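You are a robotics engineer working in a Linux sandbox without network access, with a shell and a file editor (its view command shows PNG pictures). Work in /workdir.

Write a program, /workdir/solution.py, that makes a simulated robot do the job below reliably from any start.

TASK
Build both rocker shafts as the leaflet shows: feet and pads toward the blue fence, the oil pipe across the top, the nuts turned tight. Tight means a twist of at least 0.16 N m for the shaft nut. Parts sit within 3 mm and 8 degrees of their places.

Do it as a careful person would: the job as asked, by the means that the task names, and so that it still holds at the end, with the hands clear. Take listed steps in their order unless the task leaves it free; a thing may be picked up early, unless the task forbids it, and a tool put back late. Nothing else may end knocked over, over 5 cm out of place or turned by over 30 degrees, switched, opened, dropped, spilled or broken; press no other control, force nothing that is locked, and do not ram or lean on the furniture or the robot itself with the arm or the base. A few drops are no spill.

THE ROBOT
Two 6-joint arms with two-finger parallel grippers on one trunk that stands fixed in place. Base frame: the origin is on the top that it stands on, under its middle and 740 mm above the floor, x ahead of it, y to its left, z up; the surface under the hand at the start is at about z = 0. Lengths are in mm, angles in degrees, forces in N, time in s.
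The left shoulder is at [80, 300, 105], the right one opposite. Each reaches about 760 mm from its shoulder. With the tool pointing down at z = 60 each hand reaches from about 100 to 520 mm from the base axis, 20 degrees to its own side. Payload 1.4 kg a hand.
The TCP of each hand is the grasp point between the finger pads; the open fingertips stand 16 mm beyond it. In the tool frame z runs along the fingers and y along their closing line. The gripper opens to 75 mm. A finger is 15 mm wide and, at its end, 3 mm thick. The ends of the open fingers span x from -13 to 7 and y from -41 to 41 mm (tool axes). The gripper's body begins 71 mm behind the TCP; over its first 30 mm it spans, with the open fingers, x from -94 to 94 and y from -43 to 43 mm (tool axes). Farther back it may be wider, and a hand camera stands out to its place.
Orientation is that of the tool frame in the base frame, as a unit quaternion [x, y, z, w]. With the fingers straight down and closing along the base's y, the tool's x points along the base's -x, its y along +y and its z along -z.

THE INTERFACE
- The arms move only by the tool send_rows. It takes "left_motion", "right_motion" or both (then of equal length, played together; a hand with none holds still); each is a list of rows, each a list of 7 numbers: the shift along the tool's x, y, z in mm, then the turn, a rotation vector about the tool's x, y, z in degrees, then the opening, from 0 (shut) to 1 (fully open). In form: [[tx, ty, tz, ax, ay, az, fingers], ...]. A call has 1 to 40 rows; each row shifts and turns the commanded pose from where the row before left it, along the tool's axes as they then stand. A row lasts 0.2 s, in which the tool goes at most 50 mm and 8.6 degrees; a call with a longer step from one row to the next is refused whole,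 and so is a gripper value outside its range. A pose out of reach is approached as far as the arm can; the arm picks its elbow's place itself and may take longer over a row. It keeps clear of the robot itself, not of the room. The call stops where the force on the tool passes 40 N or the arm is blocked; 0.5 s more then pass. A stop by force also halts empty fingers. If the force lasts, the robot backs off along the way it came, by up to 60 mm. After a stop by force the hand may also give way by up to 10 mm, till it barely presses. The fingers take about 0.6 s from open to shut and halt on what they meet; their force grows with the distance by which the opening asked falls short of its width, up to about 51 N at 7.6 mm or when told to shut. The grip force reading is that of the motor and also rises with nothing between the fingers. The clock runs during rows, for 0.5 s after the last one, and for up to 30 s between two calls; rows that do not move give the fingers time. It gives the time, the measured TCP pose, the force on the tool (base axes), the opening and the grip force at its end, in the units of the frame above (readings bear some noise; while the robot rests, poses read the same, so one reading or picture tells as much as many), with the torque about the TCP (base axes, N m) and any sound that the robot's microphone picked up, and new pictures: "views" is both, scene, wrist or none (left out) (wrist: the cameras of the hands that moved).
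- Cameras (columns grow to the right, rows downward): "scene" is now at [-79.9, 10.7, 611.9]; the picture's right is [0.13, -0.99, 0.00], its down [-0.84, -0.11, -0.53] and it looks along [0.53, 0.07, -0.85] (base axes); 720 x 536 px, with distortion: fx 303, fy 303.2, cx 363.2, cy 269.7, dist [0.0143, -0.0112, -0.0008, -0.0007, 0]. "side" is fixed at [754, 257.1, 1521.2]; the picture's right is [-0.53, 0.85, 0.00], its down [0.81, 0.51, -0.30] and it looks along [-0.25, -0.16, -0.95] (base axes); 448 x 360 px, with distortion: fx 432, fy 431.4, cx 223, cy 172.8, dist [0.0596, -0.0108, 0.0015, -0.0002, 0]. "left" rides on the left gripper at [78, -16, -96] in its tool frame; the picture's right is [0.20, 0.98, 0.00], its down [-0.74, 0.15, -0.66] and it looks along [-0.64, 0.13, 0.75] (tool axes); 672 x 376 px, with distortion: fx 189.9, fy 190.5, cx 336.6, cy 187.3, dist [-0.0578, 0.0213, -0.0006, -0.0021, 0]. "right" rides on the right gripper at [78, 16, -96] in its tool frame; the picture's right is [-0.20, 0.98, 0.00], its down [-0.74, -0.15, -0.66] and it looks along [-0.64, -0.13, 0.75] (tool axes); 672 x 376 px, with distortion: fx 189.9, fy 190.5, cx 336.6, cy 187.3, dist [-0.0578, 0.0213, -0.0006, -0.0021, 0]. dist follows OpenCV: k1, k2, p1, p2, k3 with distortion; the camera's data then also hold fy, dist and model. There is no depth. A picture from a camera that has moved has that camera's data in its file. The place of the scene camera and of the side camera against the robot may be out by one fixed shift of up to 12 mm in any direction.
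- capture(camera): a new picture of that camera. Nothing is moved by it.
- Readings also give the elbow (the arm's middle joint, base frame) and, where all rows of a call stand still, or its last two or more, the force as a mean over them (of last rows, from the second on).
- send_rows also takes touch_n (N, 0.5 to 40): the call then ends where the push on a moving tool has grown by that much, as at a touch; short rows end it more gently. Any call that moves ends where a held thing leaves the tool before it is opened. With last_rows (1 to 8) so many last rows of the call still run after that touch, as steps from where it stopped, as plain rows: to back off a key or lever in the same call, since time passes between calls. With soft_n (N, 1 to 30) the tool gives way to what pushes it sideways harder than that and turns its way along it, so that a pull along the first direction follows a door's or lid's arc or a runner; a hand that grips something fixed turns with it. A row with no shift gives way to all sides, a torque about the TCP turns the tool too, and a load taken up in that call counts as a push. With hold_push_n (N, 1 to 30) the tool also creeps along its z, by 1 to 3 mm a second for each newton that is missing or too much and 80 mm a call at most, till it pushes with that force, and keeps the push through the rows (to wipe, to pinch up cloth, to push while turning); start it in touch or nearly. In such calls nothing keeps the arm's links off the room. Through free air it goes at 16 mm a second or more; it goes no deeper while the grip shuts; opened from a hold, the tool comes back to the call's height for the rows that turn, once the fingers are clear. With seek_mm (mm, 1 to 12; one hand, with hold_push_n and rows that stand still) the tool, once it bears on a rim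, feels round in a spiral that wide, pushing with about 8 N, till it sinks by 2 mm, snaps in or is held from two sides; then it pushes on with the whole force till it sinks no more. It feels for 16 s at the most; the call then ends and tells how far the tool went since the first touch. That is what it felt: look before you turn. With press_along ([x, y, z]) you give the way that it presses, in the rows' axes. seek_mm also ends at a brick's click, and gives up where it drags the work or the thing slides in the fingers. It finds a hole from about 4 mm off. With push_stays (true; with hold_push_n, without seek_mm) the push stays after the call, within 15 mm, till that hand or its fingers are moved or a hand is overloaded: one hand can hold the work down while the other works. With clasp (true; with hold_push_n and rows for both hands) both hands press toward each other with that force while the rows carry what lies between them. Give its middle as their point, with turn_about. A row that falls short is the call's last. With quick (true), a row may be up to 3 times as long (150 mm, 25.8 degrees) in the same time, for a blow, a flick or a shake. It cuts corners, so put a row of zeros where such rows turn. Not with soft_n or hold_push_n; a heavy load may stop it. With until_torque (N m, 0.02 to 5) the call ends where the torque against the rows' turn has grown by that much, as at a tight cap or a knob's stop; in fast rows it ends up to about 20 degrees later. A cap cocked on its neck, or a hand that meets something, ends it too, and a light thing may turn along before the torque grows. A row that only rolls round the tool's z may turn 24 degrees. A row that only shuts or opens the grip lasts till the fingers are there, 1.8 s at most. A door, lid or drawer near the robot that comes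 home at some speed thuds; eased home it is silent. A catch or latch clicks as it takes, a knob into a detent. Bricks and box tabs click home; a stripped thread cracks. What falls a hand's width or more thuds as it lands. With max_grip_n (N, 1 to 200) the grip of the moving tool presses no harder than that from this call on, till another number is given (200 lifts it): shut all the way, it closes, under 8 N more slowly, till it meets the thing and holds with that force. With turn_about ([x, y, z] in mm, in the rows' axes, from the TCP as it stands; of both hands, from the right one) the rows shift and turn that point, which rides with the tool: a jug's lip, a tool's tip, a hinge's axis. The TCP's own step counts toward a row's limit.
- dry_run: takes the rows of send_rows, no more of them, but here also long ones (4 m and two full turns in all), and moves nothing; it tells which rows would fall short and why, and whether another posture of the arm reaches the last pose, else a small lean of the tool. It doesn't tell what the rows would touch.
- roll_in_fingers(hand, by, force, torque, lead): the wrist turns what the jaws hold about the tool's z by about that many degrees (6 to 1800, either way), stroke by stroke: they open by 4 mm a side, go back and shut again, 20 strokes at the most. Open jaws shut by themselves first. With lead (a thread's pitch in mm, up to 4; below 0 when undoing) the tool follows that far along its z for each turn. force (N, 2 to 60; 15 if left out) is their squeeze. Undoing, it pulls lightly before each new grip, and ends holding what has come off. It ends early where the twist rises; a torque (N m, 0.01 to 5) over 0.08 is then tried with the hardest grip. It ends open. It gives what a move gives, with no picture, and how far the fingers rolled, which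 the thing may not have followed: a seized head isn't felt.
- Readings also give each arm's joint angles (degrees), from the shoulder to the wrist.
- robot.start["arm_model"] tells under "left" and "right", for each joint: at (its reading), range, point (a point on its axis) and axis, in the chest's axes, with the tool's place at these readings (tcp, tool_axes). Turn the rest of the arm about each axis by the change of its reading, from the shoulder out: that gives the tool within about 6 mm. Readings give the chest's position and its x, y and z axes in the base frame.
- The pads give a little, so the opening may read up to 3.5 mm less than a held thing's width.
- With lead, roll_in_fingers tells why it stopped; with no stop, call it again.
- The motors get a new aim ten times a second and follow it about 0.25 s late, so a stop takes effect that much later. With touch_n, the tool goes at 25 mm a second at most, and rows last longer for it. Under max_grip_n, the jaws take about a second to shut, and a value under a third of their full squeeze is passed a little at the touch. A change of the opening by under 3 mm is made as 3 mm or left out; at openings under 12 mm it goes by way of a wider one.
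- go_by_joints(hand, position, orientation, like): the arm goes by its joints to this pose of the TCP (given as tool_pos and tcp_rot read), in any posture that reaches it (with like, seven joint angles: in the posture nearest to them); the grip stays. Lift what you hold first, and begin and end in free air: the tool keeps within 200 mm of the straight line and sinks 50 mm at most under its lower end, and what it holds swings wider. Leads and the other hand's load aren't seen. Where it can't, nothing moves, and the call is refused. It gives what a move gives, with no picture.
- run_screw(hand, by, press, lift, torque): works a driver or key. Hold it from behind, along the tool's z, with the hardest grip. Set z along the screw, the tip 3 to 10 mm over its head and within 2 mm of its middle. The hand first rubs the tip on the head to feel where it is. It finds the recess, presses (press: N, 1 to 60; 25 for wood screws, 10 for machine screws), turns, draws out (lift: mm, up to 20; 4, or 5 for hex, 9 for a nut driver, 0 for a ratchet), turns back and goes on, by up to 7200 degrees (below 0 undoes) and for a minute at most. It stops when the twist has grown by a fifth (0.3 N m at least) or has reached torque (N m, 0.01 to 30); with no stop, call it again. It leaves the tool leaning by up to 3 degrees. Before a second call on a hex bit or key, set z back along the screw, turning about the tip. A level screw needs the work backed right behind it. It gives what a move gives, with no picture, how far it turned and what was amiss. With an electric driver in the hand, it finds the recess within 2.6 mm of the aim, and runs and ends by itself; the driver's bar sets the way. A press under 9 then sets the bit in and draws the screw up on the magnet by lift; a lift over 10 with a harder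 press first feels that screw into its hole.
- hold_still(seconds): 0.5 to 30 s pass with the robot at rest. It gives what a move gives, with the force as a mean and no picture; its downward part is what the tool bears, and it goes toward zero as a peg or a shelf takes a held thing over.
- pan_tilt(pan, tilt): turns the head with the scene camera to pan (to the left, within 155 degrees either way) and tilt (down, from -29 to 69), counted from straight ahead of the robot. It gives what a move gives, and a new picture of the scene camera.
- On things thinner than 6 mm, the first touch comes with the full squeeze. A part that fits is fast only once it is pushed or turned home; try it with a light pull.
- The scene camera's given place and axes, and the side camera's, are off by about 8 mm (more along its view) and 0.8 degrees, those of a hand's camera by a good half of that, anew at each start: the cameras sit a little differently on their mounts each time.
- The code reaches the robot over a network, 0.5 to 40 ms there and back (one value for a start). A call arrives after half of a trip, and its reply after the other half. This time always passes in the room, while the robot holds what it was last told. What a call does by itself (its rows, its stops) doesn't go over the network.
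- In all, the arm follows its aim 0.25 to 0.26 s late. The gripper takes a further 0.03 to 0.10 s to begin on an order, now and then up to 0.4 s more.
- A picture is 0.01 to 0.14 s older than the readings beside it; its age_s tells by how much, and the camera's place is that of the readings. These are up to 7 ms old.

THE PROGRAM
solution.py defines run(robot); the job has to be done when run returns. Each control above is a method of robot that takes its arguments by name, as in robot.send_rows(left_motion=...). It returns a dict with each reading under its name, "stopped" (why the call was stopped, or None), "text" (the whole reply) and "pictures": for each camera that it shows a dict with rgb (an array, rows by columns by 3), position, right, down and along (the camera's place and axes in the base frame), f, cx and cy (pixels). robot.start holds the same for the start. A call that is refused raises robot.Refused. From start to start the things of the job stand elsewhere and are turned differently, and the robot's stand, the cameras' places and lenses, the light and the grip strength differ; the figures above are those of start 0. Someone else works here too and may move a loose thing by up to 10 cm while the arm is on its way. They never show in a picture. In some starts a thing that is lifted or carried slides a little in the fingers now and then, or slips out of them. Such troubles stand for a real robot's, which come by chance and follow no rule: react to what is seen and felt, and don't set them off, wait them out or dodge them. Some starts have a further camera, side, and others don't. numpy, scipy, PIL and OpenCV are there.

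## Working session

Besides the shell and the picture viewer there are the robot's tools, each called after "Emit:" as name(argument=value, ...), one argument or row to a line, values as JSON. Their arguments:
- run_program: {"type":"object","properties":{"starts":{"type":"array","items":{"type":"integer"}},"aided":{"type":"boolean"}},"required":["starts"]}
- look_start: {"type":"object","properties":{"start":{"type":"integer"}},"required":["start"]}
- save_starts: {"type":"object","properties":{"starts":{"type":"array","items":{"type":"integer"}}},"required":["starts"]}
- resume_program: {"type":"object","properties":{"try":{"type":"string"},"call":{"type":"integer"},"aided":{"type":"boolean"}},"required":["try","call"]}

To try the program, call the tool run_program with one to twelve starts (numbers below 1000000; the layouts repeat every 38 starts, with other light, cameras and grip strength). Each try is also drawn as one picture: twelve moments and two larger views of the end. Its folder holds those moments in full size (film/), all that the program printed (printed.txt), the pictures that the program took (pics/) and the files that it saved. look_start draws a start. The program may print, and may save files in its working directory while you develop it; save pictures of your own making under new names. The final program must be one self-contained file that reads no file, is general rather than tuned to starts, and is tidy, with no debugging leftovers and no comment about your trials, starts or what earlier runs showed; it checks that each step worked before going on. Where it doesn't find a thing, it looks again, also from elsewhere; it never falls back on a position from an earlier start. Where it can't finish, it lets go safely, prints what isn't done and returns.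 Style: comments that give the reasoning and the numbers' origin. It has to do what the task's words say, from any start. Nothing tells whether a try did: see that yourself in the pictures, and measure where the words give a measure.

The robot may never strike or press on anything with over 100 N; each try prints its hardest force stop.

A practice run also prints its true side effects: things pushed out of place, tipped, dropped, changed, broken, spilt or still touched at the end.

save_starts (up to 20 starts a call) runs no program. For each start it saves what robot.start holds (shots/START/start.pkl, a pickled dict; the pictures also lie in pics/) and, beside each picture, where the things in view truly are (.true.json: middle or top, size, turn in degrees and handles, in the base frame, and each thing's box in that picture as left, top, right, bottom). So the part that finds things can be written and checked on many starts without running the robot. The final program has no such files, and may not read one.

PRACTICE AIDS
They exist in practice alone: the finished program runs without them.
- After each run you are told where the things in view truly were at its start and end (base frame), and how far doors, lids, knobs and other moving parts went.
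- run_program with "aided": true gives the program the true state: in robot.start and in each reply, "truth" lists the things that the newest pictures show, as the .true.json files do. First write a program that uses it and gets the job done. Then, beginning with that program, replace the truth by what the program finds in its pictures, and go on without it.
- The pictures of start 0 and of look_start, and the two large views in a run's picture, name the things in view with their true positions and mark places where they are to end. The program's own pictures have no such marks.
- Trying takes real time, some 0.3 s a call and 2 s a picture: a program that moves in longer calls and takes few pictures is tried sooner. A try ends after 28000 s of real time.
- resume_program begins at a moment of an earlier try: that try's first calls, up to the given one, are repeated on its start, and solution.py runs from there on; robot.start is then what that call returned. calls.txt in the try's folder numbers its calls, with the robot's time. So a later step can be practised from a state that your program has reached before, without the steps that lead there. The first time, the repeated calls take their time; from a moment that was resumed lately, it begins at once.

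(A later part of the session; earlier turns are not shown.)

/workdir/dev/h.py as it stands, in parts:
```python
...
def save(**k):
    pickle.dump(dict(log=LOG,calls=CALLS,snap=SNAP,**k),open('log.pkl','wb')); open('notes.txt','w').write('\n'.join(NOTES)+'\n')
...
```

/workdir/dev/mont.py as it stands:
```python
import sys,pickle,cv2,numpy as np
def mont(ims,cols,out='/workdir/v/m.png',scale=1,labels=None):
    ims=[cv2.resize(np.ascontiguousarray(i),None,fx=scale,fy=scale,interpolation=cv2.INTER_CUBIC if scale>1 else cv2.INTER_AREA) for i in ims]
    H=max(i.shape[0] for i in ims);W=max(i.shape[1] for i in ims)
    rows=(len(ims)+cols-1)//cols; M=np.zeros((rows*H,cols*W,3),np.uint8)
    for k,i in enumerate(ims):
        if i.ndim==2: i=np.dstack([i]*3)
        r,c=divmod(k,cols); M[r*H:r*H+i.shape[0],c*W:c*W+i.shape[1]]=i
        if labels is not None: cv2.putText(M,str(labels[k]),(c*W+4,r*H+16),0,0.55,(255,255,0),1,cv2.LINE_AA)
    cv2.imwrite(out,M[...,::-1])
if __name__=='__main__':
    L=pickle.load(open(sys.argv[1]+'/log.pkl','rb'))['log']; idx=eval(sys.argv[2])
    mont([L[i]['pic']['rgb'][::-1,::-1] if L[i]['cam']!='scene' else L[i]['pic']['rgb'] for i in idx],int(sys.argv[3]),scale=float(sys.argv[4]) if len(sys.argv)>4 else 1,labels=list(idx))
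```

```bash
cd /workdir; cat src/j_job.py
```

```text
# ----------------------------------------------------------------------------
# The job.
# ----------------------------------------------------------------------------
# The leaflet's steps, each for the IN and the EX shaft.
LAYERS = [(PEDESTAL, PEDESTAL), (WASHER, WASHER), (INLET, EXHAUST), (SLEEVE, SLEEVE),
          (INLET, EXHAUST), (WASHER, WASHER), (PEDESTAL, PEDESTAL), (PIPE,), (NUT, NUT)]
STEPS = [(kind, shaft) for layer in LAYERS for shaft, kind in enumerate(layer)]
ASKEW = 4.0         # a rocker that is turned by more is set true; 8 degrees are allowed
GOOD = 13.0         # a mark from which a part is taken straight to its shaft; the best is 25
SHIFT_COST = 12.0   # what shifting it first takes off the mark
POOR = 4.0          # a mark under which it is rather dragged
TRIES = 10
first = itemgetter(0)


class Work:
    """The fixture, and the parts that are on it so far."""

    def __init__(self, fixture):
        self.fixture, self.fitted, self.tops = fixture, [], [SEAT_Z, SEAT_Z]

    def seat(self, kind, shaft):
        return self.fixture @ flat(0 if kind is PIPE else SHAFT_X[shaft], 0, self.tops[shaft])

    def needs(self, kind):
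        return sum(k is kind for k, _ in STEPS[len(self.fitted):])

    def add(self, part, shaft):
        self.fitted.append(part)
        for k in (0, 1) if part.kind is PIPE else (shaft,):
            self.tops[k] += part.kind.height

    def blocks(self):
        return (fixture_blocks(self.fixture) + [b for x in SHAFT_X for b in shaft_blocks(self.fixture, x)]
                + [b for part in self.fitted for b in part.kind.blocks(part.frame)])

    def blockers(self, frame=np.eye(4), without=None):
        """The fitted parts and, last, the fixture, with their poses in this frame."""
        return [(shape, inv(frame) @ at) for shape, at in
                [(part.kind.shape, part.frame) for part in self.fitted if part is not without]
                + [(fixture_shape(), self.fixture)]]

    def sight(self, arm, view, search=((2, 800, 1.0),)):
        """Correct the arm by the fixture's edges in a picture of its camera; tells whether it could."""
        blockers = self.blockers(self.fixture)[:-1]
        if arm.kind is not None:
            blockers.append((arm.kind.shape, inv(self.fixture) @ arm.part))
        fit = arm.sight(view, fixture_shape(self.tops), self.fixture, blockers=blockers, search=search)
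        note("  fixture", fit.x[:6], fit.support, fit.count, fit=fit)
        good = fit.support > FOUND + 0.05 and fit.count > 40
        if good:
            arm.learn(fit)
        return good

    def measure(self, arm, part, spread=1.0, least=FOUND):
        """How far a part is off its seat (x, y, z, yaw), or None if a picture doesn't show it there."""
        view, kind = arm.look(), part.kind
        self.sight(arm, view)
        camera, blockers = inv(view.frame) @ part.frame, self.blockers(part.frame, part)
        fit = Fit(view, kind.shape, lambda x: camera @ flat(*np.moveaxis(x, -1, 0)),
                  [0.6, 0.6, spread, 25 if kind is NUT else 9 if kind in ROCKERS else 1], blockers)
        fit.search(((1.5, 3000, 1.0),)).refine(CLOSE_WIDTHS)
        # The edges of a thin washer are much like those of the part under it; its brass isn't.
        doubt = colour_doubt(Part(kind, part.frame @ flat(*fit.x)), view, against_bench(view),
                             in_sight(inv(camera)[:3, 3], kind.face, blockers))
        note("  seated", kind.name, part.frame[2, 3], fit.x, fit.support, fit.count, "colour", doubt, fit=fit)
        return fit.x if fit.support > least and (kind is not WASHER or doubt < 0.2) else None


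class Job:
    def __init__(self, robot):
        self.robot = robot
        self.arms = {hand: Hand(robot, hand) for hand in SIDE}
        self.work, self.bench, self.busy, self.head_error = None, None, None, np.eye(4)
        self.setbacks = []
        self.lost_at = {}       # for each kind that has given trouble: where the part was last known
        self.last_place = None  # the same for the part in work

    def room(self, without=None):
        """What is there to keep clear of."""
        return Room(self.work.blocks() + [b for part in self.bench.parts if part is not without
                                          for b in part.kind.blocks(part.frame)], self.bench.big, self.setbacks)

    def airspace(self):
        """The room for travelling: loose parts may have been moved, so all the bench is kept clear of."""
        return Room(self.work.blocks() + [post(0, 0, 2000, 28)], self.bench.big)

    def use(self, arm):
        """One arm works at a time, and the other is parked."""
        if self.busy not in (None, arm):
            self.busy.travel(PARKING[self.busy.hand], self.airspace(), self.busy.load_balls())
        if arm not in (None, self.busy):
            arm.command = None      # a stop of the other arm may have reset it
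        self.busy = arm
        return arm

    # Looking round.
    def head_view(self, pan, tilt):
        return self.without_arms(View(self.robot.pan_tilt(pan=pan, tilt=tilt)["pictures"]["scene"]))

    def without_arms(self, view, own=None):
        """The view with the robot masked; own is the arm that carries the camera."""
        view.cover_blocks(TRUNK[1:])
        for arm in self.arms.values():
            if arm is own:
                view.cover_balls(arm.balls()[len(body_balls(arm.hand)):])
            else:
                view.cover_balls(arm.balls() + (0, 0, 0, 8))
                view.cover(place(inv(view.frame) @ arm.tool, finger_balls(arm.gap + 20)[:, :3]))
        return view

    def head_views(self):
        """The whole bench: its sides with the arms raised ahead, its middle with the arms parked."""
        self.use(None)
        for arm in self.arms.values():
            arm.command = None
            arm.go_through([np.r_[arm.q[0], RAISED[1:]], RAISED])
        sides = [self.head_view(pan, 55) for pan in (60, -60)]
        for arm in self.arms.values():
            arm.command = None
            arm.go_through([np.r_[PARKING[arm.hand][0], RAISED[1:]], PARKING[arm.hand]])
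        return [self.head_view(pan, tilt) for pan, tilt in ((0, 55), (30, 50), (-30, 50))] + sides

    def overlook(self, views):
        self.bench.unseen[:] = 1
        for view in views:
            view.frame = view.frame @ self.head_error
            view.cover_blocks(self.work.blocks())
            self.bench.map_things(view)
        for view in views:
            self.bench.take_in(view, 4.0)

    def take_in(self, arm, view):
        view.cover_blocks(self.work.blocks())
        self.bench.take_in(self.without_arms(view, arm), 2.8)

    def prepare(self):
        """Find the fixture, learn where the arms truly are, and find the parts."""
        support = 0.0
        # As they stand at first, the upper arms hide other parts of the bench than later.
        sides = [self.head_view(pan, 55) for pan in (60, -60)]
        for _ in range(2):
            views = self.head_views() + sides
            for view in views:
                if support < 0.6:
                    found = find_fixture(view)
                    note("find", found[0], found[1][:2, 3] if found[0] else "")
                    if found[0] > support:
                        support, fixture, self.head_error = found
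            if support > 0.4:
                break
        else:
            raise Trouble("the fixture isn't in sight")
        self.work, self.bench = Work(fixture), Bench(fixture)
        self.overlook(views)
        for arm in self.arms.values():
            self.persist(self.calibrate, arm)
        self.persist(self.survey)

    def persist(self, task, *arguments):
        """Looking round does no harm, so after any trouble it is simply begun again."""
        for _ in range(3):
            try:
                return task(*arguments)
            except Trouble as trouble:
                print("Trying again, as %s." % trouble)
                note("TROUBLE", trouble)
                self.recover()
        task(*arguments)

    def calibrate(self, arm):
        """Look at the fixture from five postures, each time that in which the arm is least sure."""
        points = place(self.work.fixture, np.array([(x, y, z) for x in (-110, 0, 100)
                                                    for y, z in ((-40, 17), (27, 145), (27, 17), (-12, 90))], float))
        postures, quality = lookouts(arm, self.airspace(), points, 5, np.ones(12), self.work.blockers(), 45)
        shown = (quality > 0).sum(1)
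        postures, good = list(postures[shown >= min(8, np.sort(shown)[-10:].min())]), 0
        note("calibrate", arm.hand, len(postures))
        for _ in range(min(9, len(postures))):
            marks = ([np.trace(arm.chain.doubt(q)[:3, :3]) for q in postures] if good else
                     -norm((postures - np.median(postures, 0)) * JOINT_TRAVEL, axis=1))
            self.use(arm).travel(postures.pop(np.argmax(marks)), self.airspace())
            view = arm.look()
            good += self.work.sight(arm, view, ((3, 1000, 1.2), (1.5, 600, 0.4)) if good else (
                (6, 4000, 1.2), (4, 2000, 0.5), (2.5, 1500, 0.25), (1.5, 1000, 0.1)))
            if good > 2:
                self.take_in(arm, view)
            if good == 5:
                return
        if not good:
            raise Trouble("the %s hand's camera doesn't find the fixture" % arm.hand)

    def turn_camera_on(self, points, sizes, weights, blockers, move=False):
        """Bring a hand camera to where it shows most of these balls, with move to a new point of
        view; gives that arm."""
        best = (-1.0, None, None)
        for arm in sorted(self.arms.values(), key=lambda arm: arm is not self.busy):
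            postures, quality = lookouts(arm, self.airspace(), points, sizes, weights, blockers)
            # Short ways are preferred, and so is the arm that is out already.
            ways = norm((postures - arm.q) * JOINT_TRAVEL, axis=1)
            marks = quality @ weights * (1 if arm is self.busy else 0.7) / (1 + ways / 3000 + 0.15 * (ways > 0))
            eyes = (arm.chain.tool(postures) @ arm.mount)[:, :3, 3]
            marks[norm(eyes - eyes[0], axis=1) < 90] *= not move
            if marks.max() > best[0]:
                best = (marks.max(), arm, postures[marks.argmax()])
            if best[0] > 0.75 * weights.sum():
                break
        _, arm, posture = best
        note("lookout", arm.hand, best[0] / weights.sum(), norm((posture - arm.q) * JOINT_TRAVEL))
        if (posture != arm.q).any():
            self.use(arm).travel(posture, self.airspace())
        if arm.opening < FULL_GAP:
            self.use(arm).grip(FULL_GAP)
        return arm

    def survey(self, kind=None):
        """Look round with the hands till the parts that are still needed, or those of one kind, are
        known for sure."""
        bench = self.bench
        needed = {k: self.work.needs(k) for k in KINDS}
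        cells = BENCH[::4, ::4].reshape(-1, 3) + (0, 0, 10)
        cells = cells[(block_gaps(self.work.blocks() + TRUNK, np.c_[cells, 0 * cells[:, 0]]) > 5)
                      & bench.has_room(cells) & (cells[:, 0] > 20)
                      & (np.min([norm(cells - b, axis=1) for b in BASE.values()], 0) < 800)]
        for _ in range(14):
            seen = Counter(part.kind for part in bench.parts)
            sure = Counter(part.kind for part in bench.parts if part.trust >= 1)
            open_kinds = [k for k in ([kind] if kind else KINDS) if sure[k] != needed[k]]
            doubtful = [part for part in bench.parts if part.trust < 1 or sure[part.kind] > needed[part.kind]]
            note("survey", [(k.name[:3], seen[k], sure[k], needed[k]) for k in open_kinds])
            if not open_kinds:
                break
            discs = np.vstack([np.zeros((0, 3))] + [part.outline() for part in doubtful])
            odd = bench.odd_cells(self.work.blocks()) + (0, 0, 10)
            points = np.vstack([cells, odd, np.c_[discs[:, :2], np.full(len(discs), 15)]])
            # Missing parts are sought near the work first. A doubtful part counts like 60 such cells,
            # and so does an odd patch of a rocker's size.
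            near = 1 / (1 + (norm(cells - self.work.fixture[:3, 3], axis=1) / 480) ** 6)
            missing = any(seen[k] < needed[k] for k in open_kinds)
            weights = np.r_[near * (1.5 if missing else 0.05), np.full(len(odd), 4 if missing else 1),
                            [(60 if part.kind in open_kinds else 10) * min(part.trust, 1) ** 3 / len(part.kind.discs)
                             for part in doubtful for _ in part.kind.discs]]
            weights = weights * bench.look_up(bench.unseen, points)
            sizes = np.r_[np.full(len(cells), 20), np.full(len(odd), 30), discs[:, 2] + 10]
            arm = self.turn_camera_on(points, sizes, weights, self.work.blockers(), True)
            view = arm.look()
            self.work.sight(arm, view)
            self.take_in(arm, view)

    def examine(self, kind, spots):
        """Look closely from two sides for a part that lies in any way at one of these spots."""
        points = np.vstack([np.c_[circle(x, y, 0.7 * kind.radius, 6), np.full(6, z + 12)] for x, y, z in spots])
        views = []
        for move in (False, True):
            arm = self.turn_camera_on(points, 18, np.ones(len(points)), self.work.blockers(), move)
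            views.append(self.without_arms(arm.look(), arm))
            self.work.sight(arm, views[-1])
        # Known parts are masked; but where a kind is one too many, that may be the fallen part.
        known = [part for part in self.bench.parts if part.trust >= LIKELY]
        known = [b for part in known if self.bench.count(part.kind) <= self.work.needs(part.kind)
                 for b in part.kind.blocks(part.frame)]
        evidence, part = find_fallen([view.without(known) for view in views], kind, spots, self.work)
        note("examine", kind.name, spots[0], evidence, *([] if part is None else ["at", part.frame[:3, 3], "lean", lean_of(part.frame), "yaw", yaw_of(part.frame), np.array(part.features) * 10]), parts=(views[1], [] if part is None else [part]))
        for view in views:
            self.bench.take_in(view.without(self.work.blocks()), 2.8)
        # A piece of another part may look like it, but then that one explains more.
        if part is not None and all(fit_twice(views, other.kind, other.frame, ())[0] < evidence + 2
                                    for other in self.bench.parts if other.kind is not kind and other.overlaps(part)):
            self.bench.parts = without_doubles([part] + self.bench.parts)

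    def hiding_places(self, kind):
        """Where a fallen part may be: near where it was lost, on the fixture's plate, anywhere."""
        known = self.work.blocks()
        for reach in (250, 2000):
            for _ in range(5):
                spot = self.bench.stray(known, self.lost_at[kind], reach, kind.radius)
                if spot is not None:
                    known.append(post(*spot[:2], 15 + kind.radius / 2, 9))
                    yield [spot]
            if reach < 2000:
                for side in (-1, 1):
                    yield place(self.work.fixture, np.array([(side * x, -10, PLATE[5]) for x in (20, 65, 110)]))
                self.survey(kind)

    def seek(self, kind):
        """Look for a part that is lacking; tells whether all of its kind are there then."""
        def complete():
            return self.bench.count(kind) >= self.work.needs(kind)

        for spots in () if complete() else self.hiding_places(kind):
            if not complete():
                self.examine(kind, spots)
            if complete():
                break
        return complete()

    # Planning.
    def free_spots(self, kind, without, count):
        """Poses on the bench with room all round for a part of this kind."""
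        spots = np.c_[draw.uniform(120, 520, 2000), draw.uniform(-450, 450, 2000), np.zeros(2000),
                      np.full(2000, (norm(kind.discs[:, :2], axis=1) + kind.discs[:, 2]).max())]
        gaps = self.room(without).gaps(spots, bench=False)
        spots = spots[(gaps > 22) & self.bench.is_bare(spots)][:count]
        return flat(*spots[:, :3].T, draw.uniform(0, 360, len(spots)))

    def plan_fit(self, part, seat, shaft):
        """The best way to take a part straight to its seat; shaft holds each arm's shaft_marks.

        Gives a mark, the arm, the turn that it takes the part by, the hold, the pose on the shaft and
        the drop.
        """
        kind, ways = part.kind, [(-np.inf,)]
        for arm, (fits, drops) in shaft.items() if lean_of(part.frame) < 1 else ():
            marks = bench_marks(arm.chain, self.room(part), kind, part.frame[None], fits.max(0))[0]
            if kind is WASHER and part.frame[2, 3] > 0:
                # The rack runs along the fence; closing aslant would pinch it.
                marks[np.abs(wrap(kind.turns + yaw_of(inv(seat) @ part.frame), 90)) > 18] = -np.inf
            mark, k = best_of(marks.max(0) + fits.max(0) + (arm is self.busy))
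            i = fits[:, k].argmax()
            ways.append((mark, arm, kind.turns[marks[:, k].argmax()], kind.holds[k],
                         seat @ flat(0, 0, 0, list(kind.seatings)[i]), drops[i, k]))
        return max(ways, key=first)

    def plan_shift(self, part, shaft):
        """The best way to move a part to where it can be taken well: a mark, the arm, the pinches,
        the number of the one to use, and the goal."""
        kind, room, pinches = part.kind, self.room(part), Pinches(part)
        spots = self.free_spots(kind, part, 150 if len(kind.turns) < 3 else 40)
        onward = np.max([(bench_marks(arm.chain, room, kind, spots, fits.max(0)) + fits.max(0)).max((1, 2))
                         for arm, (fits, _) in shaft.items()], 0)
        best = np.argsort(-onward)[:30]
        # Failing those, it goes to a halfway stop.
        for goals in ((spots[best], onward[best]), (spots, ease(room, spots[:, :3, 3]))):
            mark, k, goal, arm = max([(*best_shift(arm.chain, room, part, pinches, *goals), arm) for arm in shaft],
                                     key=first)
            if np.isfinite(mark):
                break
        return mark - SHIFT_COST, arm, pinches, k, goal

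    def plan_drag(self, part):
        """The same for dragging it: a mark, the arm, the tool's pose on the part, and the way."""
        mark, tool, way, arm = max([(*best_drag(arm.chain, self.room(part), part), arm)
                                    for arm in self.arms.values()], key=first)
        # It doesn't right a part that has tipped over, so for that it is the last resort.
        return min(mark / 4, POOR) - lean_of(part.frame), arm, tool, way

    # Doing.
    def candidates(self, kind):
        """The parts of this kind that can be trusted most."""
        if not 0 < self.bench.count(kind, 1) <= self.work.needs(kind):
            self.survey(kind)
        parts = [part for part in self.bench.parts if part.kind is kind]
        if not parts:
            raise Trouble("no %s is in sight" % kind.name)
        # One that has tipped over may be in the way, so it comes first.
        return ([part for part in parts if lean_of(part.frame) >= 1]
                or [part for part in parts if part.trust >= min(1, max(other.trust for other in parts))])

    def put_on(self, kind, seat):
        """Bring a part to its shaft, by way of a better place on the bench where that is needed."""
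        for _ in range(8):
            parts = self.candidates(kind)
            shaft = {arm: shaft_marks(arm.chain, self.room(), kind, seat) for arm in self.arms.values()}
            ideal = max(fits.max() for fits, _ in shaft.values())
            if not np.isfinite(ideal):
                raise Trouble("the seat of the %s can't be reached" % kind.name)
            shaft = {arm: (fits - ideal, drops) for arm, (fits, drops) in shaft.items()}
            ways = [(*self.plan_fit(part, seat, shaft), part, None) for part in parts]
            note("plan", kind.name, [round(w[0]) if np.isfinite(w[0]) else None for w in ways])
            if max(ways, key=first)[0] < GOOD:
                ways += [(*self.plan_shift(part, shaft), part, Hand.shift) for part in parts]
            if max(ways, key=first)[0] < POOR:
                ways += [(*self.plan_drag(part), part, Hand.drag) for part in parts]
            mark, *way, part, move = max(ways, key=first)
            self.last_place = part.frame[:3, 3]
            if not np.isfinite(mark):
                part.trust -= 0.5   # it may be something else; if not, other draws may find a hold
                raise Trouble("no %s can be reached" % kind.name)
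            self.bench.parts.remove(part)
            if kind in self.lost_at and part.trust < EXAMINED:
                # It may be one that has fallen, and look upright though it lies on its back.
                self.examine(kind, [self.last_place])
                for other in self.bench.parts:
                    if other.kind is kind and other.overlaps(part):
                        other.trust = EXAMINED
                continue
            if move is None:
                arm, turn_by, hold, goal, drop = way
                note("  chosen", mark, arm.hand, part.frame[:2, 3], "pitch", hold.pitch, "heading", heading_of(hold.tool), "to", goal[:2, 3], yaw_of(goal), "drop", drop)
                self.use(arm).take(part, turn_by, hold, self.airspace())
                self.last_place = seat[:3, 3]
                return arm.thread(self.work, goal, drop, self.airspace())
            arm, *way = way
            note("  shift", mark, arm.hand, part.frame[:2, 3], "lean", lean_of(part.frame), *(["tool", (part.frame @ way[0].tools[way[1]])[2, :3].round(2), "at", way[0].tools[way[1]][:3, 3], "skew", six(way[0].tools[way[1]] @ inv(way[0].held[way[1]]))[3:], "gap", way[0].gaps[way[1]], "to", way[2][:3, 3], "lean", lean_of(way[2])] if move is Hand.shift else ["DRAG", (part.frame @ way[0])[2, :3].round(2), way[0][:3, 3], way[1]]))
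            self.last_place = place(move(self.use(arm), part, *way, self.airspace()), kind.centre[None])[0] * (1, 1, 0)
            self.examine(kind, [self.last_place])
        raise Trouble("the %s can't be got into a good grip" % kind.name)

    def inspect(self, part):
        """How far a part is off its seat, or None if it isn't there from two points of view."""
        kind = part.kind
        if kind is NUT:     # it may be anywhere on its thread
            part = Part(NUT, shifted(part.frame, (0, 0, 8)))
        rims = kind.shape.points[(kind.shape.radii == 0) & (kind.shape.points[:, 2] > kind.height / 2)]
        # A rocker's turn shows in its ends.
        weights = 1 + (kind in ROCKERS) * np.abs(rims[:, 0]) / 10
        for move in (False, True):
            arm = self.turn_camera_on(place(part.frame, rims), 4, weights, self.work.blockers(without=part), move)
            # Deep in a stack, a part lies in the shade and shows fewer of its edges.
            off = self.work.measure(arm, part, 5 if kind is NUT else 1, 0.4 if part in self.work.fitted else FOUND)
            # The pipe need only be well on its studs, as the nuts draw it down.
            if off is not None and (kind is NUT or abs(off[2]) < (4.5 if kind is PIPE else 2.5)):
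                return off
        return None

    def push(self, tools, starts, gap):
        """Push a part on its shaft, in the best of these ways."""
        def marks(arm):
            return np.min([[comfort(arm.chain, self.room(), at, max(gap, 30))
                            for at in (starts, off) + (tools,) * (gap < PASSING_GAP)] for off in offs], 1)

        offs = stand_offs(starts)
        mark, i, k, arm = max(((*best_of(marks(arm) + 3 * (arm is self.busy) - np.c_[[0, 4, 8]]), arm)
                               for arm in self.arms.values()), key=first)
        if not np.isfinite(mark):
            raise Trouble("the fingers can't get at the shaft")
        self.use(arm).push(self.work, offs[i, k], starts[k], tools[k], gap, self.airspace())

    def bring_home(self, part):
        """A part that slides down its shaft may cock and hang there. Gives how far off its seat it ends."""
        off = self.inspect(part)
        for along in (0, -6, 6) if part.kind not in (PIPE, NUT) else ():
            if off is None:
                self.push(*pressing(part.frame, part.kind, along))
                off = self.inspect(part)
        if off is None:
            raise Trouble("the %s isn't on its seat" % part.kind.name)
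        return off

    def set_true(self, part, off):
        """A rocker is free on its shaft and may turn as it slides down. Tells whether it ends true."""
        for _ in range(4):
            try:
                off = self.inspect(part) if off is None else off
                if off is None or abs(off[3]) <= ASKEW:
                    break
                self.push(*squaring(part.frame))
                off = self.inspect(part)
            except Trouble as trouble:
                note("TROUBLE", trouble)
                self.recover()
        return off is not None and abs(off[3]) < 7

    def tighten(self, seat):
        ways = {arm: widest_swing(arm.chain, self.room(), seat) for arm in self.arms.values()}
        arm = max(ways, key=lambda arm: ways[arm][0])
        note("  swing", arm.hand, ways[arm][0], ways[arm][1].pitch, ways[arm][2])
        twist = self.use(arm).tighten(self.work, seat, *ways[arm][1:], self.airspace())
        print("A nut is tight, at %.2f N m." % twist)

    def recover(self):
        """Get the hand clear and empty; what it still holds goes back to where it lay."""
        arm = self.busy
        if arm is None:
            return
        if arm.bound_for is not None:
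            self.setbacks.append((arm.hand, arm.chain.tool(arm.bound_for)))
        if arm.kind is not None:
            self.last_place = (arm.source if arm.grips() else arm.part)[:3, 3]
        if arm.kind is None or not arm.grips():
            arm.let_go(max(LET_GO, arm.opening - arm.width))
        arm.back_out()
        if arm.kind is not None:
            arm.set_down(arm.source, self.airspace())

    def step(self, kind, shaft):
        """One step of the leaflet. After any trouble the bench is looked at anew."""
        part, on = Part(kind, self.work.seat(kind, shaft)), False
        self.last_place = part.frame[:3, 3] + (100, 0, 0)
        for tries in range(TRIES):
            try:
                if tries:
                    self.recover()
                    self.lost_at[kind] = self.last_place * (1, 1, 0)
                    self.overlook(self.head_views())
                    # What was let go at the shaft and lies nowhere else, hangs on it.
                    on = norm((self.last_place - part.frame[:3, 3])[:2]) < 20
                    if not on or self.inspect(part) is None:
                        on &= not self.seek(kind)
                if not on:
                    self.put_on(kind, part.frame)
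                off = self.bring_home(part)
                if kind is NUT:
                    self.tighten(part.frame)
                break
            except Trouble as trouble:
                print("Trying again, as %s." % trouble)
                note("TROUBLE", trouble)
        else:
            raise Trouble("the %s couldn't be fitted" % kind.name)
        self.work.add(part, shaft)
        if kind in ROCKERS:     # now, as the parts over it will be in the way
            self.set_true(part, off)

    def check_rockers(self):
        """Set all the rockers true; gives those that aren't."""
        return [part for part in self.work.fitted if part.kind in ROCKERS and not self.set_true(part, None)]


def run(robot):
    job = Job(robot)
    try:
        job.prepare()
        for kind, shaft in STEPS:
            if (kind, shaft) == (NUT, 0):
                job.check_rockers()     # while nothing clamps them
            job.step(kind, shaft)
        for part in job.check_rockers():
            print("Not done: an %s couldn't be set true." % part.kind.name)
    except Trouble as trouble:
        left = STEPS[len(job.work.fitted) if job.work else 0:]
        print("Stopped, as %s. Not fitted: %s." % (trouble, ", ".join(kind.name for kind, _ in left)))
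    try:
        job.recover()
        job.use(None)
    except Trouble as trouble:
        print("The arm isn't parked, as %s." % trouble)
```

```bash
cd /workdir; cat src/i_moves.py
```

```text
# ----------------------------------------------------------------------------
# What a hand does with a part.
# ----------------------------------------------------------------------------
TIGHT = 0.16        # N m, as asked; twice that is applied, since the reading is a rough one
THREAD_PITCH = 1.75     # an M12 thread: the nut is 19 mm across its flats
NUT_HOME = 5.0      # a nut that stops higher than this over the pipe is merely stuck

# The bores have only half a millimetre of play, less than the arm can aim. So a part comes down
# tilted and a little off, is swept across till its low rim catches the shaft, which centres it,
# and is then righted. Columns: height over the shaft's rim, shift toward the hand, tilt (near
# side low), shift to the left, roll (left side low), swing about the shaft.
ROUND_ENTRY = [(3, 2.5, 7, 0, 0, 0), (-5, 2.5, 7, 0, 0, 0), (-7, -4, 7, 0, 0, 0), (-14, -2, 0, 0, 0, 0),
               (-20, 0, 0, 0, 0, 0)]
ENTRIES = {
    # The foot passes the fence by under a millimetre, so this sweep runs along the fence.
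    PEDESTAL: [(6, 3, -1, 0, 0, 0), (-4, 3, -1, 0, 0, 0), (-6, 0, -1, 2, 4, 0), (-7, -2, 0, 2, 5, 0),
               (-8, -2, 0, -4, 5, 0), (-14, -1, 0, -2, 0, 0), (-20, 0, 0, 0, 0, 0)],
    # The near eye goes on first, then the far one is swung across its stud.
    PIPE: [(3, 2, 4, 0, 0, 0), (-4, 2, 4, 0, 0, 0), (-5, -3, 4, 0, 0, 0), (-8, -1, 3, 0, 3, 1.2),
           (-11, 0, 0.5, 0, 3, 1.2), (-12, 0, 0, 0, 3, -1.2), (-15, 0, 0, 0, 0, -0.5), (-19, 0, 0, 0, 0, 0)],
    NUT: [(3, 2, 8, 0, 0, 0), (-4, 2, 8, 0, 0, 0), (-5, -3, 8, 0, 0, 0), (-8, -1.5, 0, 0, 0, 0),
          (-10, 0, 0, 0, 0, 0)]}
ROCKING = [(-5, 0), (0, 3), (4, 0), (0, -3), (0, 0)]    # tilt and roll


class Hand(Arm):
    """An arm with its load: kind is the part that it holds, hold the tool's pose in that part's frame."""

    def __init__(self, robot, hand):
        super().__init__(robot, hand)
        self.kind, self.hold, self.width = None, None, 0.0
        self.source, self.first_hold = None, None       # where the load lay, and how it was taken

    @property
    def part(self):
        return self.tool @ inv(self.hold)

    def load_balls(self):
        return None if self.kind is None else carried(inv(self.hold), self.kind.balls)

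    def grips(self):
        """The pads give a little, so the opening reads up to 3.5 mm under the part's width."""
        return self.width - 5 < self.gap < self.width + 3.5

    def see_load(self, view, spread, blockers=()):
        """Correct the hold by a picture. The pads leave the part free along and about the heading's
        level and upright axes only, and a loose fit would lock on the wrong rim; hence the spreads."""
        kind = self.kind
        middle = flat(0, 0, kind.middle, heading_of(self.hold))
        # The top of a short upright tube is seen too flat to tell its tilt; it hangs straight anyway.
        give, tilts = (0.3, (0,)) if kind in (SLEEVE, NUT) else (1.5, (-20, -10, 0, 10, 20))
        roll = 3 if kind is PIPE else 0.3       # a round bar can also roll between them

        def fit_from(sunk, tilt, spread):
            camera = inv(self.hold @ self.mount) @ middle @ nudge((0, 0, -sunk, 0, tilt, 0))
            return Fit(view, kind.shape, lambda x: camera @ nudge(x) @ inv(middle),
                       np.multiply(spread, [1, 0.3, 1.5, roll, give, 2]), blockers)

        fit = fit_from(0, 0, spread).search(((1.5, 1000, 0.8),)).refine(CLOSE_WIDTHS)
        # It may have slid in the fingers; that has to be plain to be believed.
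        depth = kind.discs[:, 3].max() - lowest(self.hold, FINGERS)
        loose = max((fit_from(sunk, tilt, 1.5).refine(CLOSE_WIDTHS[:3]) for sunk in np.arange(-2.5, depth + 3, 2.5)
                     for tilt in tilts), key=Fit.evidence).refine(CLOSE_WIDTHS[2:])
        note("  load", fit.x, fit.support, fit.evidence(), "slid", six(inv(fit.frame_of(fit.x) @ middle) @ loose.frame_of(loose.x) @ middle), loose.support, loose.evidence(), fit=fit)
        if loose.evidence() > 1.2 * fit.evidence() + 1.5:
            fit = loose
        if fit.support < 0.45:
            raise Trouble("the %s doesn't sit in the fingers as it should" % kind.name)
        self.hold = inv(self.mount @ fit.frame_of(fit.x))
        # Held by its last few millimetres, or far from the planned lean, it had better be taken anew.
        if (lowest(self.hold, FINGERS) > lowest(self.first_hold, FINGERS) + 7
                or lean_of(self.hold @ inv(self.first_hold)) > 12):
            raise Trouble("the %s has slid in the fingers" % kind.name)

    def reach_for(self, part, tool_at, gap, room):
        """Bring the open fingers round a loose part, to tool_at(its pose); gives that pose. The part
        is looked at twice on the way, as it may have been moved."""
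        kind, frame = part.kind, part.frame
        upright = lean_of(frame) < 1
        if gap < self.opening:      # there may be no room for wider fingers, either here or there
            self.grip(gap)
        self.go_to(hover(tool_at(frame)), room)
        if gap > self.opening:
            self.grip(gap)
        for near in (False, True):
            view = self.look()
            spread, turned = (1.5, 2) if near else (6, 12 if kind is NUT else 6)
            fit = self.sight(view, kind.shape, frame, (spread, spread, turned if kind.period or not upright else 1e-3),
                             search=CLOSE_SEARCH if near else ((3, 3000, 1.2), (1.5, 1500, 0.4)))
            # From near by, the top is seen too flat to tell its colour.
            doubt = upright and not near and colour_doubt(
                Part(kind, view.frame @ fit.frame_of(fit.x), part.trust), view, against_bench(view))
            note("  see", kind.name, fit.x, fit.support, "colour", doubt, fit=fit)
            if fit.support < (FOUND if upright and not near else 0.4) or doubt > 0.35:
                raise Trouble("the %s isn't where it was" % kind.name)
            frame = self.learn(fit)
            target = tool_at(frame)
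            if not near:
                self.glide(hover(target, 24), hover(target, 2))
            if self.tool[2, 3] > target[2, 3] + (7 if near else 16):
                raise Trouble("the fingers met something beside the %s" % kind.name)
            self.settle(target, 1.5 if self.tool[2, 3] > target[2, 3] - 1 else 1.0)
        note("  grasp off", six(inv(target) @ self.tool))
        return frame

    def pick_up(self, kind, hold, width=None):
        """Shut the fingers and lift; with no width, any that they meet will do."""
        self.grip(0)
        note("  gap", self.gap)
        self.hold, self.width = hold, width or max(self.gap + 1, 8)
        if not self.grips():
            raise Trouble("the fingers missed the %s" % kind.name)
        self.kind, self.source, self.first_hold = kind, self.part, hold
        self.glide(shifted(self.tool, (0, 0, 12)), hover(self.tool), slack=15)

    def take(self, part, turn_by, hold, room):
        frame = self.reach_for(Part(part.kind, part.frame @ flat(0, 0, 0, turn_by), part.trust), hold.at,
                               min(FULL_GAP, hold.width + SPARE), room)
        # The closing fingers push the part to the middle between them.
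        grasp = inv(frame) @ self.tool
        self.pick_up(part.kind, grasp @ pose(at=(0, (inv(grasp) @ hold.middle)[1], 0)), hold.width)
        self.see_load(self.look(), 1.5)

    def shift(self, part, pinches, k, goal, room):
        """Move a part on the bench by a rough hold; gives the pose in which it should lie then."""
        self.reach_for(part, lambda frame: frame @ pinches.tools[k], pinches.gaps[k], room)
        self.pick_up(part.kind, pinches.held[k])
        return self.set_down(goal, room, pinches.gaps[k] - self.width)

    def drag(self, part, tool, way, room):
        """Drag a part over the bench with the shut fingers; gives the pose in which it should lie then."""
        frame = self.reach_for(part, lambda frame: frame @ tool, 0, room)
        # The arm is soft: aiming 20 mm too low makes a push of a few newtons.
        pressed = shifted(self.tool, (0, 0, -20))
        self.glide(pressed, shifted(pressed, way), stride=5)
        note("  dragged", self.tool[:3, 3] - pressed[:3, 3], self.force)
        self.rest_command()
        self.glide(shifted(self.tool, (0, 0, 15)), hover(self.tool), slack=15)
        return shifted(frame, 0.8 * way)

    def let_go(self, spare):
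        """The arm is eased first: opened under load, it would spring on against the work."""
        self.rest_command()
        self.kind = None
        self.grip(min(FULL_GAP, self.width + spare))

    def set_down(self, frame, room, spare=SPARE):
        """Put the load down; gives its pose as it is let go."""
        target = frame @ self.hold
        # Let go leaning by 20 degrees, any part still falls upright.
        self.go_to(hover(target), room, self.load_balls(), 20)
        self.glide(hover(target, 24), shifted(target, (0, 0, 7)), slack=20)
        if frame is self.source:    # that may be on the rack, whose ridges are only 10 mm wide
            self.settle(shifted(target, (0, 0, 5)), 1.0)
        self.glide(shifted(target, (0, 0, -3)), stride=5, slack=20)
        lies = self.part
        note("  set down", six(inv(frame) @ lies))
        if lies[2, 3] > frame[2, 3] + 12 and frame is not self.source:
            raise Trouble("something is in the way on the bench")
        self.let_go(spare)
        self.glide(hover(self.tool), stride=12, slack=30)
        return lies

    def aim(self, work):
        """One picture gives the load's place in the hand and the hand's place at the fixture."""
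        view = self.look()
        self.see_load(view, 1, work.blockers(self.part))
        work.sight(self, view)

    def thread(self, work, seat, drop, room):
        """Put the load on its shaft or stud, lower it to drop over its seat and let it go."""
        kind = self.kind
        on_stud = kind in (PIPE, NUT)
        rim = STUD_TOP if on_stud else SHOULDER_Z
        heading = heading_of(inv(work.fixture) @ seat @ self.hold)
        x = (inv(work.fixture) @ seat)[0, 3]
        if kind is PIPE:
            heading = 180 * round(heading / 180)
            x = SHAFT_X[heading != 0]
        axis = work.fixture @ flat(x, 0, 0, 90 if kind is PEDESTAL else heading)
        level = shifted(seat, (0, 0, -seat[2, 3]))

        def at(z, back=0, tilt=0, side=0, roll=0, swing=0):
            return (axis @ pose(turn(2, swing) @ turn(1, -tilt) @ turn(0, -roll), (-back, side, z))
                    @ inv(axis) @ level @ self.hold)

        def height():
            return self.part[2, 3]

        self.go_to(at(OVER_STUD, 0, 3), room, self.load_balls())
        self.aim(work)
        ready = (STUD_TOP + 5, 1.5, 3) if on_stud else (SHOULDER_Z + 12, 1.5, 2)
        lead = np.zeros(3)      # against a drift on the way down: the bore clears the stud by only 4 mm
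        for _ in range(4):
            self.settle(shifted(at(STUD_TOP + 8, 0, 3), lead), 1.5)
            if on_stud:
                break
            self.glide(shifted(at(STUD_TOP - 6, 0, 2), lead), at(*ready), stride=6)
            if height() < STUD_TOP - 6:
                break
            note("  on stud", six(inv(level) @ self.part))
            lead += (level - self.part)[:3, 3] * (0.5, 0.5, 0)
            self.glide(shifted(at(STUD_TOP + 8, 0, 3), lead))
        else:
            raise Trouble("the %s didn't go over the stud" % kind.name)
        entry = np.array(ENTRIES.get(kind, ROUND_ENTRY), float) + (rim, 0, 0, 0, 0, 0)
        # Should it miss, the next tries go a little to either side.
        for back, side in ((0, 0), (0, 0), (0, 1.5), (0, -1.5), (1.5, 0), (-1.5, 0)):
            self.aim(work)
            self.settle(at(*ready, side), 1.0)
            self.glide(*[at(*step) for step in entry + (0, back, 0, side, 0, 0)], stride=4)
            note("  entry", six(inv(level) @ self.part), self.force)
            if not on_stud and rim - 12 < height() < rim - 3:     # it is on, but cocked: rock it free
                self.glide(*[at(rim - 18, 0, tilt, 0, roll) for tilt, roll in ROCKING], stride=8)
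                note("  rocked", six(inv(level) @ self.part), self.force)
            if height() < rim - (9 if kind.period in (180, 360) else 3.5):
                break
            self.glide(at(rim + 4), at(*ready), stride=6)
        else:
            raise Trouble("the %s doesn't go on" % kind.name)
        last = seat[2, 3] + drop
        if kind is not NUT:
            for z in np.linspace(height(), last, int(max(0, height() - last) / 30) + 2)[1:]:
                self.glide(at(z))
                note("  down", z, six(inv(level) @ self.part), self.force)
                if height() > z + 8:
                    break       # the hand holds it against the shaft; let go, it slides freely
        self.let_go(LET_GO)
        self.glide(above(at(last), OVER_STUD - last), stride=14, slack=15)

    def push(self, work, stand_off, start, tool, gap, airspace):
        """Push a part on its shaft with the fingertips, from the pose start to a little beyond tool."""
        way = tool[:3, 3] - start[:3, 3]
        self.grip(PASSING_GAP)
        self.go_to(stand_off, airspace)
        work.sight(self, self.look())
        self.glide(start)
        self.settle(start, 1.2)
        self.grip(gap)
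        self.glide(shifted(tool, 4 * way / norm(way)), stride=4)
        note("  push", 180 - lean_of(tool), six(inv(tool) @ self.tool), self.force)
        self.glide(start, stand_off)

    def see_nut(self, work, frame, spread):
        """The pose of a nut on its stud, from about this one; spread is that of its height."""
        off = work.measure(self, Part(NUT, frame), spread, 0.35)    # the fingers hide much of it
        if off is None:
            raise Trouble("the nut isn't on its stud")
        return frame @ flat(0, 0, *off[2:])

    def tighten(self, work, seat, hold, headings, room):
        """Run a nut down in strokes and turn it tight. Gives the twist.

        The wrist can't point straight down at this height, so the whole hand swings round the stud.
        """
        start, end = headings
        self.width, friction = hold.width, 0.15

        def at(z, heading):
            return seat @ flat(0, 0, z - seat[2, 3], heading) @ hold.tool

        def heading():
            return wrap(heading_of(inv(seat) @ self.tool) - 90) + 90

        def swing(z, to, **options):
            return self.glide(*[at(z, h) for h in np.linspace(
                heading(), to, int(abs(to - heading()) / 10) + 2)[1:]], **options)

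        def close_on(z, to):
            swing(z, to, stride=45)
            self.settle(at(z, to), 2, 2)
            self.grip(0)
            if not self.grips():
                raise Trouble("the fingers missed the nut")

        self.grip(hold.width + NUT_SPARE)
        self.go_to(at(OVER_STUD, start), room)
        nut = self.see_nut(work, shifted(seat, (0, 0, 8)), 5)
        self.glide(at(nut[2, 3], start))
        for stroke in range(70):
            # A free nut is turned square by the closing fingers, so any heading will do for it.
            close_on(nut[2, 3], start)
            met = swing(nut[2, 3] - 1.5, end, stride=45, until_torque=0.22)
            note("  stroke", stroke, heading(), self.torque, met, self.gap)
            friction = friction if met else self.torque[2]
            self.let_go(NUT_SPARE)
            nut = shifted(nut, (0, 0, -THREAD_PITCH * (start - heading()) / 360))
            if met or stroke % 4 == 0:
                nut = self.see_nut(work, nut, 2)
            if not met or nut[2, 3] > seat[2, 3] + NUT_HOME:
                continue
            # That stop lets the arm spring back, which may loosen the nut. So the last bit is done
            # slowly, from a fresh grip on the flats, and the arm is only eased after it.
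            close_on(nut[2, 3], start + 10 - (start + 10 - yaw_of(inv(seat) @ nut)) % 60)
            for by in (2, 3.5, 5, 6.5, 8, 10, 12):
                swing(nut[2, 3], max(heading() - by, end - 10), stride=6)
                twist = self.torque[2] - friction
                note("  tight", by, heading(), self.torque, self.gap)
                if twist > 2 * TIGHT:
                    break
            self.let_go(NUT_SPARE)
            if twist > 2 * TIGHT:
                self.glide(at(OVER_STUD, heading()), stride=12)
                return twist
        raise Trouble("the nut doesn't come home")
```

```bash
cd /workdir; cat solution.py | tail -40; ls runs/038*/ runs/038*/pics runs/038*/film; cat runs/038*/printed.txt | head -60; cat dev/lib.py | head -80
```

```text
import numpy as np
R=[[-2.7180816485120545, 12.217556643481885, -15.533816033062067, 0.5200054162472808, 0.4524746928104646, 0.9476383124681339, 0.0], [-8.021691029448789, 23.24286293350599, -26.80828877603733, 0.8059030766841477, -0.883629481401571, 1.2168674900962617, 0.0], [-6.365094238008226, 24.006457304232157, -31.202989800976297, 0.8029142272929473, -1.1249291611060241, 1.430253307303807, 0.0], [-3.9910952020937884, 21.974210370348004, -32.88985249340419, 0.69932787123718, -1.284513777822117, 1.5386887095724828, 0.0], [-1.8734755464281534, 19.54680501335693, -34.42700477808086, 0.5774565518701237, -1.442804933516354, 1.6617823416937354, 0.0], [0.16471280552752887, 16.72346581261131, -35.71376498801294, 0.44861720171184927, -1.5665961130890904, 1.7920414076845526, 0.0], [27.258722428252895, 9.977233090251715, -27.439432935749295, 1.9962271055848555, 1.779840262465107, 0.4476367077844044, 0.0], [29.69376285917309, 3.3814277409320397, -26.547961979926157, 2.1736297279359844, 1.2610175511657793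, 0.12650835879113265, 0.0], [31.214446066772894, -3.081938709425849, -24.82414922932071, 2.2786289257382353, 0.6771673938942858, -0.15951990110936615, 0.0], [29.018921086021464, -8.138878404971187, -20.383464069361253, 2.095600498203856, 0.06323282304272985, -0.36302686974831627, 0.0], [14.565964794422996, -5.882503985025046, -9.199452447317256, 1.035393903880284, -0.1775908815433671, -0.2499982467724629, 0.0], [0.0, -7.105427357601002e-15, -1.4210854715202004e-14, 5.557382826792901e-16, 2.2286783745626627e-15, -2.3346031478819385e-16, 0.0], [0.0, -7.105427357601002e-15, -1.4210854715202004e-14, 5.557382826792901e-16, 2.2286783745626627e-15, -2.3346031478819385e-16, 0.0], [0.0, -7.105427357601002e-15, -1.4210854715202004e-14, 5.557382826792901e-16, 2.2286783745626627e-15, -2.3346031478819385e-16, 0.0]]
def run(robot):
    for a,b in ((0,5),(5,7),(7,8),(8,9),(9,10),(10,11),(11,14)):
        o=robot.send_rows(right_motion=R[a:b],views='both' if b in (7,9) else None) if b in (7,9) else robot.send_rows(right_motion=R[a:b])
        print(b,o['clock'],o['right_tool_pos'],o['right_joint angles'],o['right_wrist_force'],o['right_finger_gap'],o['stopped'])
        if o['stopped']: break
runs/038_start229/:
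calls.txt
film
film.png
pics
printed.txt
solution.py

runs/038_start229/film:
00_0s.png
01_23s.png
02_64s.png
03_100s.png
04_131s.png
05_173s.png
06_223s.png
07_279s.png
08_350s.png
09_478s.png
10_597s.png
11_660s.png

runs/038_start229/pics:
358_right.json
358_right.png
360_right.json
360_right.png
360_scene.json
360_scene.png
362_right.json
362_right.png
362_scene.json
362_scene.png
5 655.4 [560.6, -22.3, 195.8] [32.3, 40.7, 0.0, 43.1, 49.9, 105.3, 15.1] [6.0, 4.0, 2.8] 26.7 None
7 656.3 [533.7, -36.0, 214.1] [35.7, 32.2, 0.0, 54.5, 47.1, 117.2, 21.2] [17.5, 0.3, -1.4] 26.7 None
8 657.1 [520.7, -60.1, 211.8] [36.9, 27.7, 0.0, 63.1, 44.8, 126.9, 24.9] [27.5, -3.4, -4.3] 26.7 None
9 657.8 [504.3, -83.9, 208.4] [38.2, 23.8, 0.0, 70.7, 43.9, 136.4, 29.9] [35.8, -9.3, -9.0] 26.7 None
10 658.5 [375.6, -10.0, 219.9] [53.0, 12.8, 0.0, 76.9, 55.5, 126.3, 36.8] [-1.7, 3.7, 3.9] 26.7 None
11 659.3 [359.7, -26.8, 198.6] [52.9, 11.4, 0.0, 81.3, 58.5, 125.8, 39.5] [4.1, 4.0, 2.0] 26.7 None
14 660.4 [358.2, -27.1, 199.3] [53.1, 11.2, 0.0, 81.3, 58.7, 125.8, 39.9] [4.0, 3.7, 1.4] 26.7 None
import glob,pickle,json,sys,time
for _f in sorted(glob.glob('/workdir/src/[a-y]_*.py')): exec(compile(open(_f).read(),_f,'exec'))
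sys.path.insert(0,'/workdir/dev')
from mont import mont
from edge import draw as draw_px
np.set_printoptions(suppress=True,linewidth=170,precision=2)
def start(s): return pickle.load(open(f'/workdir/shots/{s}/start.pkl','rb'))
ALLT=pickle.load(open('/workdir/dev/allt.pkl','rb'))
class FakeRobot:
    Refused=Exception
    def __init__(s,start): s.start=start
def put(arm,pic,lag=None):
    """set an offline arm to the posture at which the picture was taken"""
    v=View(pic); m=inverse(arm.hand,v.frame@inv(nominal_mount(arm.hand))); arm.chain.moved(norm((m-arm.motors)*JOINT_TRAVEL)); arm.motors=m
    arm.play=BACKLASH*np.clip((lag-m)/0.5,-1,1) if lag is not None else 0*m; arm.q=m-arm.play
    v.cover_gripper(arm.mount,arm.gap); v.frame=arm.tool@arm.mount; return v

def unpack(l):
    if 'jpg' in l['pic'] and 'rgb' not in l['pic']: l['pic']['rgb']=cv2.imdecode(l['pic']['jpg'],1)
    return l
def logview(l):
    v=View(unpack(l)['pic'])
    if l['cam']!='scene': v.cover_gripper(l['mount'],l['gap'])
    if 'frame' in l: v.frame=l['frame']
    if 'mask' in l: v.mask=np.unpackbits(l['mask'])[:v.mask.size].reshape(v.mask.shape)
    return v
def note(*a,**k): pass
```

```bash
cd /workdir; python - <<'E'
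from PIL import Image
a=Image.open('runs/038_start229/pics/360_scene.png');b=Image.open('runs/038_start229/pics/362_scene.png')
c=Image.open('runs/038_start229/pics/360_right.png');d=Image.open('runs/038_start229/pics/362_right.png')
m=Image.new('RGB',(1500,1050))
m.paste(a.crop((250,60,500,290)).resize((750,690),Image.BICUBIC),(0,0));m.paste(b.crop((250,60,500,290)).resize((750,690),Image.BICUBIC),(750,0))
m.paste(c,(0,690));m.paste(d,(750,690));m.save('v/m.png')
E
```

```text
(no output)
```

View /workdir/v/m.png

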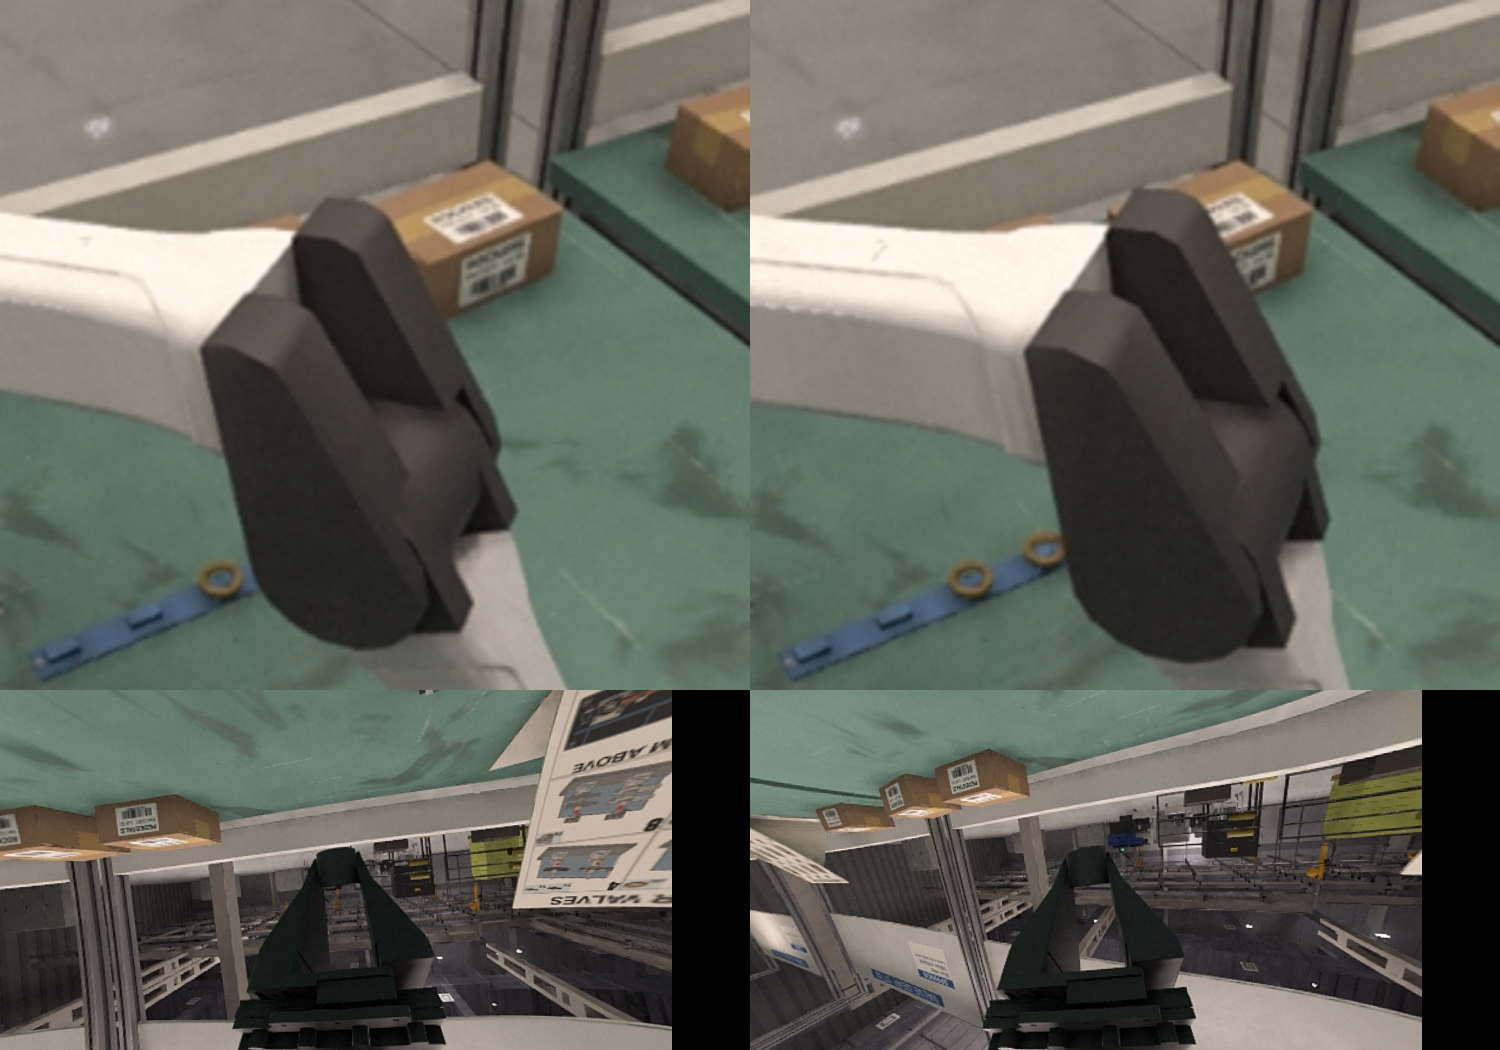

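```bash
cd /workdir; python - <<'E'
from PIL import Image
a=Image.open('runs/038_start229/pics/360_scene.png');b=Image.open('runs/038_start229/pics/362_scene.png')
m=Image.new('RGB',(1500,750))
m.paste(a.crop((60,100,310,350)).resize((750,750),Image.BICUBIC),(0,0));m.paste(b.crop((60,100,310,350)).resize((750,750),Image.BICUBIC),(750,0))
m.save('v/m.png')
E
```

```text
(no output)
```

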